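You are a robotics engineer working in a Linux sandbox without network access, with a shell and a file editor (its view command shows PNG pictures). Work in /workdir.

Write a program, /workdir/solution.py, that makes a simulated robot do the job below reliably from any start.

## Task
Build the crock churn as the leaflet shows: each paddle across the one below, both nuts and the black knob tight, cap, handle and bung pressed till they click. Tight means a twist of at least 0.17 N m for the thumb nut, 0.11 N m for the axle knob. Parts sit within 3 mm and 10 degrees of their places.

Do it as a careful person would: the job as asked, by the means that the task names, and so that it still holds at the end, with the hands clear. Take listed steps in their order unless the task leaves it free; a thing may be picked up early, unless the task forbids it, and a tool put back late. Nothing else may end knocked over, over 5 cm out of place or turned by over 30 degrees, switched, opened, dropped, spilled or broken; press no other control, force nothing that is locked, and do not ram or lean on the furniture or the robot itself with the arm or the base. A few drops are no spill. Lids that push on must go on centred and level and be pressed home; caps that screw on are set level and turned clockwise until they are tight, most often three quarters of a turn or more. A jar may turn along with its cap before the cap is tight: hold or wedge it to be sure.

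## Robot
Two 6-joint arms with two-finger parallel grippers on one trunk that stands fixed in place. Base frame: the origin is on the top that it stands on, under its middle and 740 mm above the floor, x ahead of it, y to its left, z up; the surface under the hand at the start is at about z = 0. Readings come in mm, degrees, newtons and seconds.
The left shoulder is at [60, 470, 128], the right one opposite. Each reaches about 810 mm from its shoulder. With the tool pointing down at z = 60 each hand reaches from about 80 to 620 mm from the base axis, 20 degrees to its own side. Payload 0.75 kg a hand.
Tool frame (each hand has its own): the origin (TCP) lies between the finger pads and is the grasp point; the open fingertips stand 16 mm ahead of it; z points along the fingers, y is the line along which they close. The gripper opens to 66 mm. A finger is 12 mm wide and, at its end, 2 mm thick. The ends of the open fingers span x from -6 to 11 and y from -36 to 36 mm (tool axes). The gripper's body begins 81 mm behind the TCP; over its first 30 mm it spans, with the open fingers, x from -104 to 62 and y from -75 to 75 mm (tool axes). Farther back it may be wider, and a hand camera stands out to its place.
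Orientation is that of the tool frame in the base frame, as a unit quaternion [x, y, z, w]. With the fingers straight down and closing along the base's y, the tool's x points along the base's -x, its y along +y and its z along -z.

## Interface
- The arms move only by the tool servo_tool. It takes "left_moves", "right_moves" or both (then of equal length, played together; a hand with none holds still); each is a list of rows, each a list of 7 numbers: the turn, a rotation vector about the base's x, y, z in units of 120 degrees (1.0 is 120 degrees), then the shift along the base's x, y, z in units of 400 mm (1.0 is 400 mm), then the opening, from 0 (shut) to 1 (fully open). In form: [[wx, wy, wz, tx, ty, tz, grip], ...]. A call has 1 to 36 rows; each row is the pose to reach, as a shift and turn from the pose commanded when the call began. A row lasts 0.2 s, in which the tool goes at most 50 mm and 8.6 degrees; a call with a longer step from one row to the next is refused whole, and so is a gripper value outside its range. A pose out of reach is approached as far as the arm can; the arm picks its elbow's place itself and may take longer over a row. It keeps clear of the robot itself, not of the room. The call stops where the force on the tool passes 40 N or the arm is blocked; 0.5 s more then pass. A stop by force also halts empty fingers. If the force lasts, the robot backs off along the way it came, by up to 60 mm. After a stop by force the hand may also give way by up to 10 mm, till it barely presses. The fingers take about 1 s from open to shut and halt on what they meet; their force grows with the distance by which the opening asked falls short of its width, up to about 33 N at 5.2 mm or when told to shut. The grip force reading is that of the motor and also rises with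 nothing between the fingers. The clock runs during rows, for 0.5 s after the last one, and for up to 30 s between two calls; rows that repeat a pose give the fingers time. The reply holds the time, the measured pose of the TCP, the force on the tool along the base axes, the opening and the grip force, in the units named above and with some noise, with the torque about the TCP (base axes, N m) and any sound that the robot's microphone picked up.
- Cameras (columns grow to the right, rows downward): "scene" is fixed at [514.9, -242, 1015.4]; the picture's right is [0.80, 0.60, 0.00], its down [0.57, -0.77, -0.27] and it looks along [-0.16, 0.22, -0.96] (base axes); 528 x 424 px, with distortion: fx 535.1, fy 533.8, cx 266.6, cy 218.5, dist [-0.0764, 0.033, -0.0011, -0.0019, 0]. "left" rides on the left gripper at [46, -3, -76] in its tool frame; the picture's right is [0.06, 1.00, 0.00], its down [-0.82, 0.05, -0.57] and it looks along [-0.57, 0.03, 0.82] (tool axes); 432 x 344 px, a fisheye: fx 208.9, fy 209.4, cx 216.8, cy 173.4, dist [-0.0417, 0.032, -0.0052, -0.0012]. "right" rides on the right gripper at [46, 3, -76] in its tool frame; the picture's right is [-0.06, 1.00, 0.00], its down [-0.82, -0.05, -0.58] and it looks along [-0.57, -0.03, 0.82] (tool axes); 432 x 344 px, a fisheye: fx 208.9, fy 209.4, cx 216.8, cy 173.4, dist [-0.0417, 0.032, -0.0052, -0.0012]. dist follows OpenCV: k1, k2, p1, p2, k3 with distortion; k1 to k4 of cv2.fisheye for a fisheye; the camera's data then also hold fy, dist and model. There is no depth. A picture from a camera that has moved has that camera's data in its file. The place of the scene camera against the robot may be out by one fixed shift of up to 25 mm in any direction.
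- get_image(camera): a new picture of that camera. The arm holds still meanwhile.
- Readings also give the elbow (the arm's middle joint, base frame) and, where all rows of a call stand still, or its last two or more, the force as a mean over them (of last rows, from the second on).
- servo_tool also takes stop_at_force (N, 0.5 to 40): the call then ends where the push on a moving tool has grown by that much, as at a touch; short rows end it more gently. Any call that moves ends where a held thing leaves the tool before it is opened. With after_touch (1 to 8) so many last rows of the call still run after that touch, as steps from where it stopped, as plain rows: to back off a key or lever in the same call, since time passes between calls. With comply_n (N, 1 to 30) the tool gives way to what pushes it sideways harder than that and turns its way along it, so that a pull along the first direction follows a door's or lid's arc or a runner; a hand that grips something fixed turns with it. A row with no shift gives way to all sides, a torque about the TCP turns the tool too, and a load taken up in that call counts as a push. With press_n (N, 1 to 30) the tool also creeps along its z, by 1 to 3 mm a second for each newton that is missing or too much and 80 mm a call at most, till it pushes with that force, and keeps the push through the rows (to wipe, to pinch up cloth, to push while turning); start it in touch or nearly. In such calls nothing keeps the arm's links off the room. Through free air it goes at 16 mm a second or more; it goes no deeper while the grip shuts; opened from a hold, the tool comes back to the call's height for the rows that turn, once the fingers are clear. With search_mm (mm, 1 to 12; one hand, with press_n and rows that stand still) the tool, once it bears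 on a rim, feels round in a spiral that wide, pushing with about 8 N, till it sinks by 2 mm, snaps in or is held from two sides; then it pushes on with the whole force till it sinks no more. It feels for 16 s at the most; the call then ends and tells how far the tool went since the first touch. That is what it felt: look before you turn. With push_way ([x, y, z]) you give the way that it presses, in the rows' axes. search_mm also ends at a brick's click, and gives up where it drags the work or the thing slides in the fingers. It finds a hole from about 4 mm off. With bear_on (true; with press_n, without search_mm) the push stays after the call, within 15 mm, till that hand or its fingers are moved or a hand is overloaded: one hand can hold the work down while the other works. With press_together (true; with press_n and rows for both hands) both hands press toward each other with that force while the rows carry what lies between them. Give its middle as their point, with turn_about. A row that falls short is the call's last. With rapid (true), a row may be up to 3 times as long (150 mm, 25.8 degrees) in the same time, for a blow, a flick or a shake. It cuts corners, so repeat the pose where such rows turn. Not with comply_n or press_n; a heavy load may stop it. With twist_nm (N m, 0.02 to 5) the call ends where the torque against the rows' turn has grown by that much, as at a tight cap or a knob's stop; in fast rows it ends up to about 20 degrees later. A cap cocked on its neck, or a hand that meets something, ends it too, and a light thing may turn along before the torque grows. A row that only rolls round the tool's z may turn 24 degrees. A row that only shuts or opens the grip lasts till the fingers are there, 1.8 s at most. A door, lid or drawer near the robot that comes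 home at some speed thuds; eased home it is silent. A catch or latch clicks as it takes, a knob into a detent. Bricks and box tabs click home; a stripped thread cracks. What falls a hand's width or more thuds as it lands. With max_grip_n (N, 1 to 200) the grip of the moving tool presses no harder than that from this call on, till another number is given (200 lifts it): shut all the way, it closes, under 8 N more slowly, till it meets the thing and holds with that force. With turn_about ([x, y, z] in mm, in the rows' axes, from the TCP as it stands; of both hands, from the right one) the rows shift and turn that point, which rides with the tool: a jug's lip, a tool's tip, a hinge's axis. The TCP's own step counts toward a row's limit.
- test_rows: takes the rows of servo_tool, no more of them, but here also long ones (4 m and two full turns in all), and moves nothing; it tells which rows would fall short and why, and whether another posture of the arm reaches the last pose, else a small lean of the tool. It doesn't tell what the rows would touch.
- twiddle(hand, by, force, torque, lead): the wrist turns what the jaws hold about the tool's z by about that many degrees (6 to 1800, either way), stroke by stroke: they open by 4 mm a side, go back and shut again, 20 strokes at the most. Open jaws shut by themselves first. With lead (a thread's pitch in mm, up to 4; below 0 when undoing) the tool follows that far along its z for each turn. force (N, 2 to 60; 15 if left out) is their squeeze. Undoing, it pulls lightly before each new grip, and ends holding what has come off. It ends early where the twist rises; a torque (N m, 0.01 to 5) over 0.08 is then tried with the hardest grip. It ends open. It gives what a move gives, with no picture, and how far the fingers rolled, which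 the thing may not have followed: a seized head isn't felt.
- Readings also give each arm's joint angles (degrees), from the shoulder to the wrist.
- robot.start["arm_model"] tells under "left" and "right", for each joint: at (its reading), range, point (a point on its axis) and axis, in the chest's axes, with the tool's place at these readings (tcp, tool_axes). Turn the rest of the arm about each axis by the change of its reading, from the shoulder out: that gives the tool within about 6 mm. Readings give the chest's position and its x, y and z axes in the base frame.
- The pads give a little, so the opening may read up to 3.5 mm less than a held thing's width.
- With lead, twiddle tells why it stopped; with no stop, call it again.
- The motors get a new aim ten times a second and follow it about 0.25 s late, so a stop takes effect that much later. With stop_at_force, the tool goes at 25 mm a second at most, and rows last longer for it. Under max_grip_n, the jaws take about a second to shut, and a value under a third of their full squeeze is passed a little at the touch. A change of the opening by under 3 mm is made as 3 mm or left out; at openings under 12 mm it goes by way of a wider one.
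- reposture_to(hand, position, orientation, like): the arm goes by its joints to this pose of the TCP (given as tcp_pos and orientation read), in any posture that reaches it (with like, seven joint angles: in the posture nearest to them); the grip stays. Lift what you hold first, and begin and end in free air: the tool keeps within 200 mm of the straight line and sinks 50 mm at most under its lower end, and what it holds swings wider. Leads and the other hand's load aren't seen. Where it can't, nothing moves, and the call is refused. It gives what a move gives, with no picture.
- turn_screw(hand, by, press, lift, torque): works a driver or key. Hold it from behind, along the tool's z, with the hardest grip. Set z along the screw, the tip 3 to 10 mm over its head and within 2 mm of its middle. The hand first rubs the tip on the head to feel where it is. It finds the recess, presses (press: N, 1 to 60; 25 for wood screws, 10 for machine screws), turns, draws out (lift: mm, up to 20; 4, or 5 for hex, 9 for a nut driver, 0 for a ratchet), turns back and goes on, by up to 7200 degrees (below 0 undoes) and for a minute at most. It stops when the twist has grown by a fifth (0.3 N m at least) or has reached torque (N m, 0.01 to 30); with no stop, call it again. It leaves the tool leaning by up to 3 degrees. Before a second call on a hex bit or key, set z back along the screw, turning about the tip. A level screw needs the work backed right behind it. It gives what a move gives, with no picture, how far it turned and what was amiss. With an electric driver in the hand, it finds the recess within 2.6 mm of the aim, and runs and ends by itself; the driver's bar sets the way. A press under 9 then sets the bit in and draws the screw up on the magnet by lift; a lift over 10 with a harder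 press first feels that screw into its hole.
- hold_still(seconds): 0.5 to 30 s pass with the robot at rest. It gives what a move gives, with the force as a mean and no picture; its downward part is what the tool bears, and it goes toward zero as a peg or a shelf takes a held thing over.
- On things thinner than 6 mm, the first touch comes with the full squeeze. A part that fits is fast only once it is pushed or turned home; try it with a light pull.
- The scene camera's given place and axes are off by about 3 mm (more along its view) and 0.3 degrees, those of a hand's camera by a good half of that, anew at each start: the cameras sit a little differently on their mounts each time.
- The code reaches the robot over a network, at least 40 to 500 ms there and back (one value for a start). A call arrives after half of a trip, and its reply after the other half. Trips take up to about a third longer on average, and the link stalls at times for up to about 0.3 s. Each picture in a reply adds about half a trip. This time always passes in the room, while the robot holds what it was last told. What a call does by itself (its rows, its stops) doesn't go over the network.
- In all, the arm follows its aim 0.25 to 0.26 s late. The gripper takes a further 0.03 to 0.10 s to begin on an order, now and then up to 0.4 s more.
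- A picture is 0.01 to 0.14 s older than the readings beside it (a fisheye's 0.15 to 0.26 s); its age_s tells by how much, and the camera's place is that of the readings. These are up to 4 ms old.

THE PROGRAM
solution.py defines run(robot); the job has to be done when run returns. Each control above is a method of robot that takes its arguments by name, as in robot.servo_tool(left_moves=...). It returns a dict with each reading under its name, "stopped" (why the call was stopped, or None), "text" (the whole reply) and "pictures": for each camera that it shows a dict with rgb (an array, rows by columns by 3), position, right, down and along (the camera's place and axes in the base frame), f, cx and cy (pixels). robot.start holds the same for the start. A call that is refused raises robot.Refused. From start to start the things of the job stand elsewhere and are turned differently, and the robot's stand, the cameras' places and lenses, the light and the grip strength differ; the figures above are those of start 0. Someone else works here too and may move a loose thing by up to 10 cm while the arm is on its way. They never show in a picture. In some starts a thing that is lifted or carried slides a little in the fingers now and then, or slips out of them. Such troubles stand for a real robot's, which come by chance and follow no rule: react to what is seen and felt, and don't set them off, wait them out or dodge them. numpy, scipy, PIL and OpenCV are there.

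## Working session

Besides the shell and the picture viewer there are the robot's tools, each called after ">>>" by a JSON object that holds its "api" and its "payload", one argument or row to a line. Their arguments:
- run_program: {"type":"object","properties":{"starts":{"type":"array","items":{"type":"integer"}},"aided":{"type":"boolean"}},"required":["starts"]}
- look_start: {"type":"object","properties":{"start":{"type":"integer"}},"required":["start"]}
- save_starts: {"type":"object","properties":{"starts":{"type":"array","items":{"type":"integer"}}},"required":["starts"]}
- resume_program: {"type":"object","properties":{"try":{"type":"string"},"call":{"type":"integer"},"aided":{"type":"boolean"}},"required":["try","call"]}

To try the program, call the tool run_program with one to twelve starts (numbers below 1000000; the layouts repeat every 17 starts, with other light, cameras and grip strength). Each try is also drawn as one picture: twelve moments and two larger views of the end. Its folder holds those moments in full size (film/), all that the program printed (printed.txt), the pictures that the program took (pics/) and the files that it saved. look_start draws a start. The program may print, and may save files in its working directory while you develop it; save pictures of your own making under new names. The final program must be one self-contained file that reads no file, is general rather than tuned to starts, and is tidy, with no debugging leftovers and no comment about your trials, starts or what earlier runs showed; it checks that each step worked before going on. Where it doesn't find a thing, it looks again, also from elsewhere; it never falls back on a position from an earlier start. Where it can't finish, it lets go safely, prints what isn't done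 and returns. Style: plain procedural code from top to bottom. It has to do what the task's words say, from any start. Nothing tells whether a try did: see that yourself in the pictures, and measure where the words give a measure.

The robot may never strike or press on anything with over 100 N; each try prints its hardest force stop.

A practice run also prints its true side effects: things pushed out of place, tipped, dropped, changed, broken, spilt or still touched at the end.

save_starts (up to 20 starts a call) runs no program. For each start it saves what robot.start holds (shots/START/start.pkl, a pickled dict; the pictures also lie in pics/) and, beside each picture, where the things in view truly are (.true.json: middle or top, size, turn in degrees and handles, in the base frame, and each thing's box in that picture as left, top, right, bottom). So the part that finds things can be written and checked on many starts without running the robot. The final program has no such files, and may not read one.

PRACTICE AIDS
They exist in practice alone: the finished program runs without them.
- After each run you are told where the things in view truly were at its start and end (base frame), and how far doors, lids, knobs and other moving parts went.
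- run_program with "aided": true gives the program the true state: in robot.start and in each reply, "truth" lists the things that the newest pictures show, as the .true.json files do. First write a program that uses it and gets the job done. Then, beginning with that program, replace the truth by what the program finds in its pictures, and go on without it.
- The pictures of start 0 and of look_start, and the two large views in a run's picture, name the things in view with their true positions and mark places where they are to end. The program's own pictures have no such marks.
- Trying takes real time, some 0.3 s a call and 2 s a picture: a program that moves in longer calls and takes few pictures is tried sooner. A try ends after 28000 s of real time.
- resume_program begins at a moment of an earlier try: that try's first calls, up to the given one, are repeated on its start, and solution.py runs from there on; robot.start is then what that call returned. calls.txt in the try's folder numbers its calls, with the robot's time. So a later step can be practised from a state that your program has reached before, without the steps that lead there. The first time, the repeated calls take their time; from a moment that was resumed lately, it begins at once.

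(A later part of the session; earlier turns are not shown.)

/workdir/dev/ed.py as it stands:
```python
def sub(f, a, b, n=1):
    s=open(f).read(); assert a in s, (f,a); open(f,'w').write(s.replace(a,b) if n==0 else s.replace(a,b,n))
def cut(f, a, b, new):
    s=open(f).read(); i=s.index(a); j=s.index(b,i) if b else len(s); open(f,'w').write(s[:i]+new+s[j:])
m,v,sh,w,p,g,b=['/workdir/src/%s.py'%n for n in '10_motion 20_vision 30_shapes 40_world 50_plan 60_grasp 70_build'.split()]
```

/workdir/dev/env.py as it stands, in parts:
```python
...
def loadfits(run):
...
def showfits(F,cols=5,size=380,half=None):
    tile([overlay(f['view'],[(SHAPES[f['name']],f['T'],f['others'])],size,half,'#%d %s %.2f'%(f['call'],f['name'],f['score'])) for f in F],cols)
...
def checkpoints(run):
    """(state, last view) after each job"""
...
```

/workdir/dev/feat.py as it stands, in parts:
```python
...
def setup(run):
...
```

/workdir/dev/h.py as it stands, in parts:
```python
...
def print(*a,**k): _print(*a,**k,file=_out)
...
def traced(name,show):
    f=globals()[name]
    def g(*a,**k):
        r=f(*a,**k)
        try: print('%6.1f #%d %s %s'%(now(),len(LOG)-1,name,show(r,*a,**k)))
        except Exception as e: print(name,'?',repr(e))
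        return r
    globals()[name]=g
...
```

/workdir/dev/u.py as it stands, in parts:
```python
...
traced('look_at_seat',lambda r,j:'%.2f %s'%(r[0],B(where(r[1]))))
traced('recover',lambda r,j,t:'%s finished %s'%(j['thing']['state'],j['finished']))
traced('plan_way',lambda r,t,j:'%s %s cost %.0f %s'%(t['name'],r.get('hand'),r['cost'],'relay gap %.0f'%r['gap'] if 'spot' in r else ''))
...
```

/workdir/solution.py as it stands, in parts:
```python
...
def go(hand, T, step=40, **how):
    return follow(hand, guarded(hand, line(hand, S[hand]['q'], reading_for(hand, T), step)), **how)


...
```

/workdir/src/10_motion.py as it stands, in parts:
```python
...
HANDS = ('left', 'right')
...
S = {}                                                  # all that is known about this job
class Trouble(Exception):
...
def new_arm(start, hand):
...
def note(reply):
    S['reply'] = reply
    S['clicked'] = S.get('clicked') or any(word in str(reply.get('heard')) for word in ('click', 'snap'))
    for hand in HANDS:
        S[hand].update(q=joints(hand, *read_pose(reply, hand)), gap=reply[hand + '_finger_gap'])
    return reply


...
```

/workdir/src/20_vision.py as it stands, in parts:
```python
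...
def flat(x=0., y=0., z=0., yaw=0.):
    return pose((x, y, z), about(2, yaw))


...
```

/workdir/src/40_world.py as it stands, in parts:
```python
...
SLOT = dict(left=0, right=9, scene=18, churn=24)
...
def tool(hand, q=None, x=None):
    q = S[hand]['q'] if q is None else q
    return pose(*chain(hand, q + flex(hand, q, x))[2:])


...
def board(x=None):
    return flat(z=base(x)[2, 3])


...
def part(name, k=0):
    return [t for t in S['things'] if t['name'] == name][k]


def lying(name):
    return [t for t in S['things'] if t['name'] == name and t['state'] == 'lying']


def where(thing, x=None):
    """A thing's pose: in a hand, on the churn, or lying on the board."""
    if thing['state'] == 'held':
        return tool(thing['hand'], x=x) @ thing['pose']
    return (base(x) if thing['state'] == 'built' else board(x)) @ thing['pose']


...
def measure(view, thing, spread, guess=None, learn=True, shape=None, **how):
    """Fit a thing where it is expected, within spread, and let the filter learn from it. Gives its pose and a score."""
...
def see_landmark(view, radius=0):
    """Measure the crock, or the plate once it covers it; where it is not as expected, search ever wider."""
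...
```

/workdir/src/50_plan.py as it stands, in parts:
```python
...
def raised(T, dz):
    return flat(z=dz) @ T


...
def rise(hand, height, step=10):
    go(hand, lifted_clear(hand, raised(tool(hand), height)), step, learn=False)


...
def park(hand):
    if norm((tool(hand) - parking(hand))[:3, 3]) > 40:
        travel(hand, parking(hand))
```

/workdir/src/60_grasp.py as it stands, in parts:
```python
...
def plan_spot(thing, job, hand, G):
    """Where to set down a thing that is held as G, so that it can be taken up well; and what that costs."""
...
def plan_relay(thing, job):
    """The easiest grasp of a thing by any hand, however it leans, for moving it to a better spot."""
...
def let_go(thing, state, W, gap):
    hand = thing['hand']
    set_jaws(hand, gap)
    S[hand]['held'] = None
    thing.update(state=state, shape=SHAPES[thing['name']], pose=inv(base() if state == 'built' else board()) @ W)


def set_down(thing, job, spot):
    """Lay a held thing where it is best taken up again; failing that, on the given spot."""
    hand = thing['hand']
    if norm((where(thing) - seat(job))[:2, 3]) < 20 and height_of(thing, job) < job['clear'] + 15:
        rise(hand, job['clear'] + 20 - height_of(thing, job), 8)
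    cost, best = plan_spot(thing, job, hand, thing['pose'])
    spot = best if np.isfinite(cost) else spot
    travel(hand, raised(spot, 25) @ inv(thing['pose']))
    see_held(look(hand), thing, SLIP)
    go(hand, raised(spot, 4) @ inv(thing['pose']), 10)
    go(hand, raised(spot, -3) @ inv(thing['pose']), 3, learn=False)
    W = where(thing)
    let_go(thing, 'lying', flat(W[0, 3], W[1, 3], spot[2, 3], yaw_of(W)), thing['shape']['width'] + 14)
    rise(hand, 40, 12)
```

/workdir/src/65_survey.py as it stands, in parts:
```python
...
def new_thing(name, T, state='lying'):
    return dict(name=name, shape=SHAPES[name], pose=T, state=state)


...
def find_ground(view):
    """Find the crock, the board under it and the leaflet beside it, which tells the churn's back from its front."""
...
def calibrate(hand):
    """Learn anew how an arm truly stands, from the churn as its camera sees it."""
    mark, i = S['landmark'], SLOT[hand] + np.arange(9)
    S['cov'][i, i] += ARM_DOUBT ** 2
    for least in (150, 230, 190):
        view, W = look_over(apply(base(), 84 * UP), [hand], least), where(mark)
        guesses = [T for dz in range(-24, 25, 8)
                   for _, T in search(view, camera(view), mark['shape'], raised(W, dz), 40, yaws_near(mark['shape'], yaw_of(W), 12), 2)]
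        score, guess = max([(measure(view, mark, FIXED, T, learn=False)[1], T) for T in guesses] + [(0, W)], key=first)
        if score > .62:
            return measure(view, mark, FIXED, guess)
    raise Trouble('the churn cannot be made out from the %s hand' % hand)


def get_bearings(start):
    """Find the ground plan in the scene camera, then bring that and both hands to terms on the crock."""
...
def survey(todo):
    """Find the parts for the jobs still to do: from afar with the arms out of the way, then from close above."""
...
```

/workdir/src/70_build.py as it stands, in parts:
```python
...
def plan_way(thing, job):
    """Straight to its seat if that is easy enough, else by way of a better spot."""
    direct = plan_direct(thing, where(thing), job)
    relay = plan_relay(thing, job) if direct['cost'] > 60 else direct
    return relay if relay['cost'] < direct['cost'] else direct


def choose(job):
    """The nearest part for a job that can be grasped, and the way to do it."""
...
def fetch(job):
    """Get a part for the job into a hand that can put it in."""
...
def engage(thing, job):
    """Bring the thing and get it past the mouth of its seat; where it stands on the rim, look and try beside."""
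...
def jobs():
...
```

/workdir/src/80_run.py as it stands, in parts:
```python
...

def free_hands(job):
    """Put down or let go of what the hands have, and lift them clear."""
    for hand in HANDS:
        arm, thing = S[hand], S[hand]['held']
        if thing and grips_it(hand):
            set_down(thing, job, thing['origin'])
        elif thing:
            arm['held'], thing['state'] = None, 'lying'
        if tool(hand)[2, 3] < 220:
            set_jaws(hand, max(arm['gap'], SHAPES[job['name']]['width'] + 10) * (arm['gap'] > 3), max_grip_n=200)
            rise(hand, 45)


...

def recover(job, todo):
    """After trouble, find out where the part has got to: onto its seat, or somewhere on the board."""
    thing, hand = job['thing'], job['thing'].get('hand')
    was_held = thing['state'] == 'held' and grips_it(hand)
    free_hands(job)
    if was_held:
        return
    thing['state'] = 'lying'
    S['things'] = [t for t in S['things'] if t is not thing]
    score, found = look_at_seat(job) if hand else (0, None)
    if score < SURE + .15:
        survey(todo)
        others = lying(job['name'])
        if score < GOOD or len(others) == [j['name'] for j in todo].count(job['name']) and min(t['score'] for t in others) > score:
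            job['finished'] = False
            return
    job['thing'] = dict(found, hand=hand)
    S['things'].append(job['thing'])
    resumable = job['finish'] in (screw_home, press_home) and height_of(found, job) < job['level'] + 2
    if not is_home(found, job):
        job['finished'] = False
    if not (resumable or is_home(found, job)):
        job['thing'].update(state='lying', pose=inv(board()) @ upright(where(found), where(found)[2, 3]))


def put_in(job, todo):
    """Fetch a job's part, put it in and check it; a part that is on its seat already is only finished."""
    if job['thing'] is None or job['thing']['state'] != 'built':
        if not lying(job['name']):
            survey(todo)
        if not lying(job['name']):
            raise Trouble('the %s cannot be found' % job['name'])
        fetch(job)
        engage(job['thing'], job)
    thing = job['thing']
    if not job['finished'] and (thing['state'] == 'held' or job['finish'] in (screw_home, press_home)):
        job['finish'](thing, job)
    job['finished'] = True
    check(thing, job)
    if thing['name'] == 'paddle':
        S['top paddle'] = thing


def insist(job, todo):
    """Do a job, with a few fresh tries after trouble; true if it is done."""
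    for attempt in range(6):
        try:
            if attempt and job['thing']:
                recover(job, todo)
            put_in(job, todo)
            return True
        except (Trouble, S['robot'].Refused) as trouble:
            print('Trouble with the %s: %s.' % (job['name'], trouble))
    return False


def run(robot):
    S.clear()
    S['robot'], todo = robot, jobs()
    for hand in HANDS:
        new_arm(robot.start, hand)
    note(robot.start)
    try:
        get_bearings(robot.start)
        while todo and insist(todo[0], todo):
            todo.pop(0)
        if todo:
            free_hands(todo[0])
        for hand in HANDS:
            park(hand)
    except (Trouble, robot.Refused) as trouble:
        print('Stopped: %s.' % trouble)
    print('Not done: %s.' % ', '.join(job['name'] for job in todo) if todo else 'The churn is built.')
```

```bash
cd /workdir; cat > /tmp/e.py <<'E'
exec(open('/workdir/dev/ed.py').read())
sv='/workdir/src/65_survey.py'; r='/workdir/src/80_run.py'
sub(b,"relay = plan_relay(thing, job) if direct['cost'] > 60 else direct","relay = plan_relay(thing, job) if direct['cost'] > 60 and thing['name'] != 'shaft' else direct")
sub(b,'''"""Straight to its seat if that is easy enough, else by way of a better spot."""''','''"""Straight to its seat if that is easy enough, else by way of a better spot. The shaft cannot stand by itself."""''')
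sub(g,'''    cost, best = plan_spot(thing, job, hand, thing['pose'])
    spot = best if np.isfinite(cost) else spot
''','''    cost, best = plan_spot(thing, job, hand, thing['pose'])
    spot = best if np.isfinite(cost) and thing['name'] != 'shaft' else spot
''')
sub(r,'''    free_hands(job)
    if was_held:
        return
''','''    if was_held and thing['name'] == 'shaft':
        return rise(hand, 20)
    free_hands(job)
    if doubt_arms:
        for side in HANDS:
            calibrate(side)
    if was_held:
        return
''')
sub(r,"def recover(job, todo):","def recover(job, todo, doubt_arms):")
sub(r,"recover(job, todo)\n","recover(job, todo, attempt == 3)\n")
sub(r,'''    if job['thing'] is None or job['thing']['state'] != 'built':
        if not lying(job['name']):
            survey(todo)
        if not lying(job['name']):
            raise Trouble('the %s cannot be found' % job['name'])
        fetch(job)
        engage(job['thing'], job)
    thing = job['thing']
''','''    if job['thing'] is None or job['thing']['state'] == 'lying':
        if not lying(job['name']):
            survey(todo)
        if not lying(job['name']):
            raise Trouble('the %s cannot be found' % job['name'])
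        fetch(job)
    thing = job['thing']
    if thing['state'] == 'held':
        engage(thing, job)
''')
cut(r,"def run(robot):",None,'''def withdraw(job):
    """Leave the hands empty and clear. What cannot be put back is lowered where it is till it touches."""
    try:
        free_hands(job)
    except (Trouble, S['robot'].Refused):
        for hand in HANDS:
            thing, S[hand]['held'] = S[hand]['held'], None
            if thing:
                go(hand, raised(tool(hand), (board() - where(thing))[2, 3]), 8, learn=False, stop_at_force=20)
                let_go(thing, 'lying', where(thing), 66)
                rise(hand, 60)


def run(robot):
    S.clear()
    S['robot'], todo = robot, jobs()
    for hand in HANDS:
        new_arm(robot.start, hand)
    note(robot.start)
    try:
        get_bearings(robot.start)
        while todo and insist(todo[0], todo):
            todo.pop(0)
        if todo:
            withdraw(todo[0])
        for hand in HANDS:
            park(hand)
    except (Trouble, robot.Refused) as trouble:
        print('Stopped: %s.' % trouble)
    print('Not done: %s.' % ', '.join(job['name'] for job in todo) if todo else 'The churn is built.')
''')
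sub(r,"for attempt in range(6):","for attempt in range(8):")
sub('/workdir/dev/u.py',"traced('recover',lambda r,j,t:","traced('calibrate',lambda r,h:'%s %.2f %s'%(h,r[1],np.degrees(S['x'][SLOT[h]:][:9]).round(1)))\ntraced('recover',lambda r,j,t,d:")
E
python /tmp/e.py; cat dev/feat.py | head -30; cat dev/stock.py
```

```text
exec(open('/workdir/dev/env.py').read()); exec(open('/workdir/dev/truthworld.py').read())
def setup(run):
    L=pickle.load(open(f'/workdir/runs/{run}/log.pkl','rb')); st=L[0][2]
    S.clear()
    for h in HANDS: new_arm(st,h)
    note(st); start_filter(st); V=[]
    for i,(n,k,o) in enumerate(L):
        if 'left_tcp_pos' in o: note(o)
        if n=='get_image':
            class R:
                def get_image(s,camera): return o
            S['robot']=R(); v=look(k['camera']); v['truth']=o.get('truth'); v['call']=i; V.append(v)
            if len(V)>=10: break
    return V
STARTS=(17,18,19,20,22,23,24,25,28,30,33)
if __name__=='__main__' and sys.argv[0].endswith('feat.py'):
    rows=[]; small=['nut','knob','bung','cap','handle','pinion']
    for s in STARTS:
        V=setup('021_start%d'%s); world_from_truth(V[0]['truth'])
        for v in V[1:3]: see_landmark(v,25)
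        see_landmark(V[3],30)
        for v in V[3:]:
            C=camera(v); im,cl=ortho(v,C,apply(base(),(0,-40,0)),60,6); g=np.arange(-60,61)*6; P=apply(base(),(0,-40,0))+np.stack([*np.meshgrid(g,g),np.zeros((121,121))],-1); Q=apply(inv(base()),P)
            m=(cl>0)&(abs(Q[...,0])<350)&(Q[...,1]>-170)&(Q[...,1]<90); ref=np.median(im[m],0)
            for t in S['things']:
                if t['state']!='lying': continue
                W=where(t); d=norm(W[:3,3]-C[:3,3])
                if v['name']!='scene' and d>300: continue
                P_,uv,_=seen_edges(v,t['shape'],inv(C)@W)
                if len(uv)<.8*len(outline(t['shape'],apply(inv(W),C[:3,3]))): continue
exec(open('/workdir/dev/feat.py').read())
WANT=[j['name'] for j in jobs()]
mode=sys.argv[1]
for s in map(int,sys.argv[2:]):
    V=setup('021_start%d'%s); view=V[0]; truth=view['truth']
    S['things'] = [new_thing('crock', flat(), 'built'), new_thing('board', flat(), 'fixed'), new_thing('leaflet', flat(z=-10), 'fixed')]
    S['landmark']=part('crock'); find_ground(view)
    for v in V[1:3]:
        fixtures = [(thing, inv(camera(view)) @ where(thing)) for thing in (part('board'), part('leaflet'))]
        see_churn(v,25); see_landmark(view)
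        for thing, T in fixtures: find_fixture(view, thing, [upright(camera(view) @ T, where(thing)[2, 3])], (25, 25), 2)
    for v,P in zip(V[4:],((145,50),(175,-105),(300,-105),(270,30),(-240,-115),(-240,30))): v['place']=apply(base(),(*P,10))
    ALL=[]; _j=globals().get('_j') or judged
    def judged(*a): t=_j(*a); ALL.append(t); return t
    if mode=='hands': view=dict(view,clear=view['clear']*0,ground=np.array([150,140,130.]))
    t0=time.time(); miss=take_stock([view]+(V[4:] if mode!='scene' else []),WANT)
    out=[]
    def err(t): return min((norm(where(t)[:2,3]-x['centre'][:2]),abs(wrap(np.degrees(yaw_of(where(t)))-x['yaw'],t['shape']['period'] or 1e-9)),where(t)[2,3]-x['foot_top_z'][0]) for x in truth if NAMES.get(x['name'])==t['name'])
    L=[t for t in S['things'] if t['state']=='lying']; l=part('leaflet')
    print(s,'%.0fs'%(time.time()-t0),'missing',miss,'leaf err %.1f'%err(l)[0],' '.join('%s %.2f%s'%(t['name'][:3],t['score'],'!%d,%d,%d'%err(t) if err(t)[0]>15 or err(t)[1]>6 or abs(err(t)[2])>4 else '') for t in L))
    wrong=sorted([t for t in ALL if err(t)[0]>17],key=lambda t:-t['score'])
    print('    wrong:',' '.join('%s %.2f%s@%s'%(t['name'][:3],t['score'],'F' if stands_free(t) else '',(inv(base())@where(t))[:3,3].round().astype(int).tolist()) for t in [t for t in wrong if stands_free(t)][:3]),flush=True)
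```

```bash
cd /workdir; cat > dev/cal3.py <<'E'
exec(open('/workdir/dev/feat.py').read())
for s in map(int,sys.argv[1:]):
    V=setup('029_start%d'%s); view=V[0]
    S['things'] = [new_thing('crock', flat(), 'built'), new_thing('board', flat(), 'fixed'), new_thing('leaflet', flat(z=-10), 'fixed')]
    S['landmark']=part('crock'); find_ground(view); out=[]
    for v in V[1:3]:
        t0=time.time()
        look_over=lambda *a: v
        try: sc=calibrate(v['name'])[1]
        except Trouble: sc=0
        see_landmark(view)
        out.append('%s %.2f %.1fs x %s'%(v['name'],sc,time.time()-t0,np.degrees(S['x'][SLOT[v['name']]:][:9]).round(1)))
    print(s,*out,S['x'][24:28].round(1),flush=True)
E
python dev/cal3.py 200 201 202 203 204 205 206 207 208 209 210 211
```

```text
200 left 0.80 0.5s x [ 0.1  0.   0.1  2.6  1.6  1.8 -0.   0.1  0. ] right 0.72 0.5s x [ 0.  -0.2 -0.4  1.2  1.4 -2.5  0.2 -0.3 -0. ] [317.2 -54.9   2.4   9.2]
201 left 0.76 0.5s x [-0.  -0.1 -0.1 -0.6 -1.2 -1.3  0.1 -0.1 -0. ] right 0.76 0.4s x [-0.7  0.1  0.   1.8 -0.4  1.6 -0.   0.   0. ] [323.6 -60.6   2.4  10.4]
202 left 0.82 0.5s x [ 0.1  0.2 -0.1 -1.7 -1.7 -4.3 -0.1 -0.1 -0.1] right 0.75 0.5s x [-0.9  0.2  0.1  2.6 -0.6  0.8 -0.2  0.1 -0. ] [324.2 -60.5   2.4  10.5]
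203 left 0.81 0.5s x [ 0.1  0.   0.1  1.9  0.5 -1.5 -0.   0.1  0. ] right 0.75 0.5s x [ 0.1 -0.4 -0.3  0.1  1.3  1.1  0.3 -0.2 -0. ] [318.7 -58.3   2.4   9.5]
204 right 0.00 1.4s x [-0. -0. -0. -0. -0. -0. -0. -0. -0.] left 0.77 0.5s x [-0.3  0.   0.   3.2  1.  -0.4 -0.   0.  -0. ] [291.4  37.2   0.8  10. ]
205 left 0.80 0.5s x [-0.3 -0.2 -0.1  3.9 -1.7  2.4  0.2 -0.  -0. ] right 0.76 0.5s x [-0.3 -0.3 -0.5  1.3  0.3 -2.7  0.2 -0.4 -0. ] [321.8 -57.6   2.4   9.5]
206 left 0.79 0.5s x [ 0.2 -0.1 -0.1  0.8 -0.7 -1.7  0.1 -0.1 -0. ] right 0.70 0.4s x [ 0.2 -0.2 -0.4  0.2 -1.   3.7  0.2 -0.3  0. ] [322.8 -61.2   2.3   9.6]
207 left 0.84 0.5s x [ 0.4  0.1  0.1 -0.9  2.   0.7 -0.1  0.   0.1] right 0.81 0.5s x [-0.5  0.2  0.3  3.3 -0.1 -1.  -0.2  0.2  0. ] [309.6 -53.6   2.3  10.3]
208 left 0.81 0.4s x [ 0.   0.3  0.  -5.3 -0.1 -0.  -0.2  0.  -0. ] right 0.73 0.5s x [-0.2  0.4  0.6  0.6  1.4 -1.5 -0.3  0.5 -0. ] [315.3 -63.3   2.4  10.7]
209 left 0.80 0.5s x [ 0.1  0.  -0.  -0.4  1.4  0.5 -0.  -0.   0. ] right 0.79 0.4s x [-0.5  0.1  0.1  3.   0.4 -3.1 -0.1  0.1 -0. ] [316.  -57.3   2.3  10.1]
210 left 0.81 0.5s x [-0.   0.  -0.1  1.3  0.6 -1.5 -0.  -0.   0. ] right 0.76 0.4s x [-0.4 -0.1 -0.2  1.1  1.7  0.8  0.  -0.2 -0. ] [316.9 -59.9   2.4   9.4]
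211 left 0.80 0.5s x [-0.3 -0.1  0.1  3.8  1.2  1.6  0.1  0.1  0. ] right 0.76 0.5s x [-0.  -0.2 -0.5  0.8  1.5 -3.4  0.1 -0.4 -0. ] [314.5 -57.7   2.4   9.3]
```

```bash
cd /workdir; head -9 runs/029_start204/trace.txt | cut -c1-120; cat > /tmp/a.py <<'E'
exec(open('/workdir/dev/env.py').read())
L,F=loadfits('029_start204')
sel=[f for f in F if f['name']=='crock' and f['call']<12 and f['cam']!='scene']
for f in sel: print(f['call'],f['cam'],round(f['score'],2))
showfits(sel[-4:],4,430)
E
python /tmp/a.py
```

```text
  13.2 #7 find_ground True board [0.6 -39.6 0.0 | tilt 0.0 0.0 yaw 0.0] leaflet [55.1 222.7 -10.0 | tilt 0.0 0.0 yaw -1.
  29.3 #9 travel right miss [-0.9  2.7 -7. ]
  29.3 #10 see_landmark 0.58 [292.2  29.   46.   10.2]
  29.3 #10 see_landmark 0.86 [292.3  28.9  46.   10.2]
  37.2 #12 travel right miss [-0.8 -1.6  4.1]
  43.0 #14 travel left miss [-1.7 -5.5 -7.1]
  43.0 #15 see_landmark 0.77 [288.9  32.3  46.    9.4]
  43.0 #15 see_landmark 0.86 [288.9  32.3  46.    9.4]
  43.0 #15 get_bearings board [0.6 -39.8 0.0 | tilt 0.0 0.0 yaw 0.0] leaflet [55.2 222.4 -10.0 | tilt 0.0 0.0 yaw -1.2]
10 right 0.15
10 right 0.58
10 right 0.22
10 right 0.14
10 right 0.58
10 right 0.23
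10 right 0.15
10 right 0.58
10 right 0.22
10 right 0.58
```

View /workdir/pics/a.png

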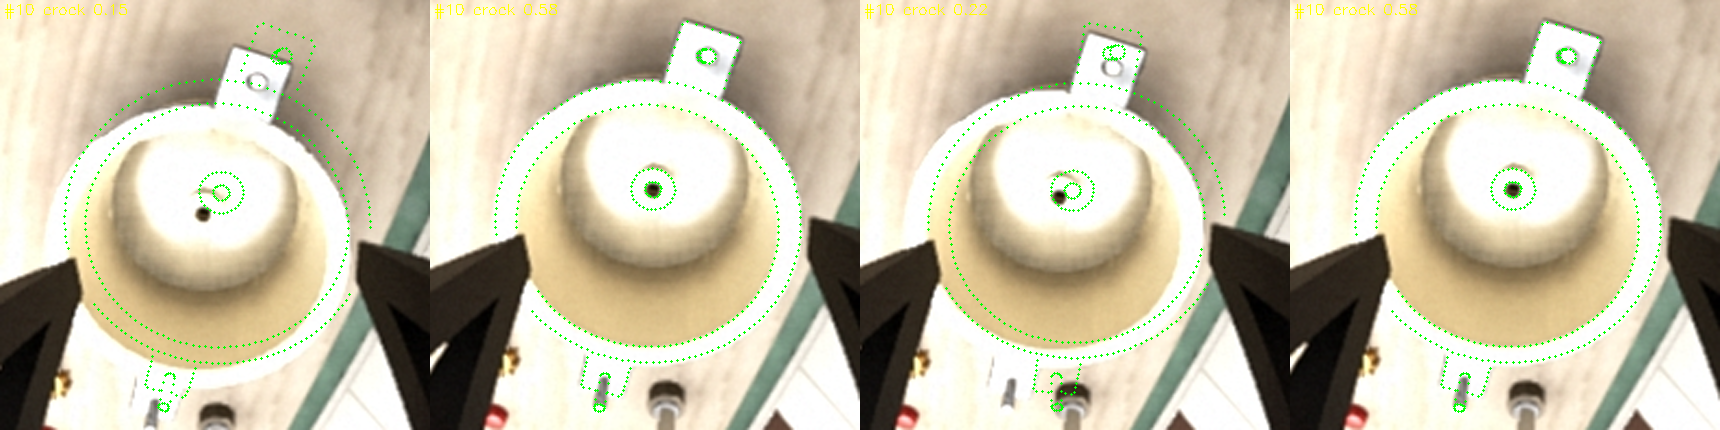

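```bash
cd /workdir; cat > /tmp/e.py <<'E'
exec(open('/workdir/dev/ed.py').read())
sv='/workdir/src/65_survey.py'; r='/workdir/src/80_run.py'
sub(sv,"for least in (150, 230, 190):","for least, enough in ((150, .62), (230, .55), (190, .47)):")
sub(sv,"if score > .62:\n            return measure(view, mark","if score > enough:\n            return measure(view, mark")
E
python /tmp/e.py; cat > /tmp/a.py <<'E'
exec(open('/workdir/dev/env.py').read())
# planning after each checkpoint, with the new post and wheel flats
for run in sys.argv[1:]:
    out=[]
    for name,view in checkpoints(run):
        if not S['todo']: continue
        job=S['todo'][0]; job['costs']={}
        t0=time.time()
        try:
            t,way=choose(job); out.append('%s:%s%.0f%s'%(job['name'][:3],way['hand'][0],way['cost'],'R%d'%way['gap'] if 'spot' in way else ''))
            if 'spot' in way and job['name']=='wheel':
                t['pose']=inv(board())@way['spot']; w2=plan_way(t,job); out.append('(%s%.0f%s)'%(w2['hand'][0],w2['cost'],'R' if 'spot' in w2 else ''))
        except Trouble as e: out.append(job['name']+':FAIL')
    print(run,*out,flush=True)
E
for s in 201 202 203 204; do python /tmp/a.py 029_start$s & done; wait; for s in 206 207 209 211; do python /tmp/a.py 029_start$s & done; wait; nproc
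```

```text
029_start204 pad:r49 pad:r48 pad:r36 pad:r42 pla:r36 nut:l88R46 nut:l91R46 pin:l54 cap:l45 whe:l34 kno:l96R46 han:l100R40 bun:l56
029_start201 pad:r86R66 pad:r116R66 pad:r84R66 pad:r124R66 pla:r35 nut:l55R46 nut:l33 pin:l64R50 cap:l56R39 whe:l62R66 (r40) kno:l57R46 han:l55R40 bun:l59R46
029_start202 pad:r95R66 pad:r119R66 pad:r91R66 pad:r151R66 pla:r36 nut:l68R46 nut:l33 pin:l72R50 cap:l67R39 whe:l75R66 (r53) kno:l70R46 han:l64R40 bun:l67R46
029_start203 pad:r91R66 pad:r115R66 pad:r89R66 pad:r137R66 pla:r36 nut:l55R46 nut:l33 pin:l65R50 cap:l56R39 whe:l63R66 (r40) kno:l56R46 han:l55R40 bun:l59R46
029_start207 pad:r87R66 pad:r107R66 pad:r83R66 pad:r118R66 pla:r36 nut:l60R46
029_start209 pad:r88R66 pad:r118R66 pad:r84R66 pad:r123R66 pla:r35 nut:l57R46 nut:l33 pin:l64R50 cap:l58R39 whe:l64R66 (r42) kno:l59R46 han:l55R40 bun:l61R46
029_start211 pad:r87 pad:r115R66 pad:r89R66 pad:r126R66 pla:r37 nut:l55R46 nut:l33 pin:l64R50 cap:l56R39 whe:l68R66 (r43) kno:l57R46 han:l56R40 bun:l59R46
029_start206 pad:r90R66 pad:r114R66 pad:r87R66 pad:r124R66 pla:r36 nut:l57R46 nut:l33 pin:l66R50 cap:l58R39 whe:l63R66 (r41) kno:l58R46 han:l55R40 bun:l60R46
2
```

```bash
cd /workdir; ./mk u
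```

```text
(no output)
```

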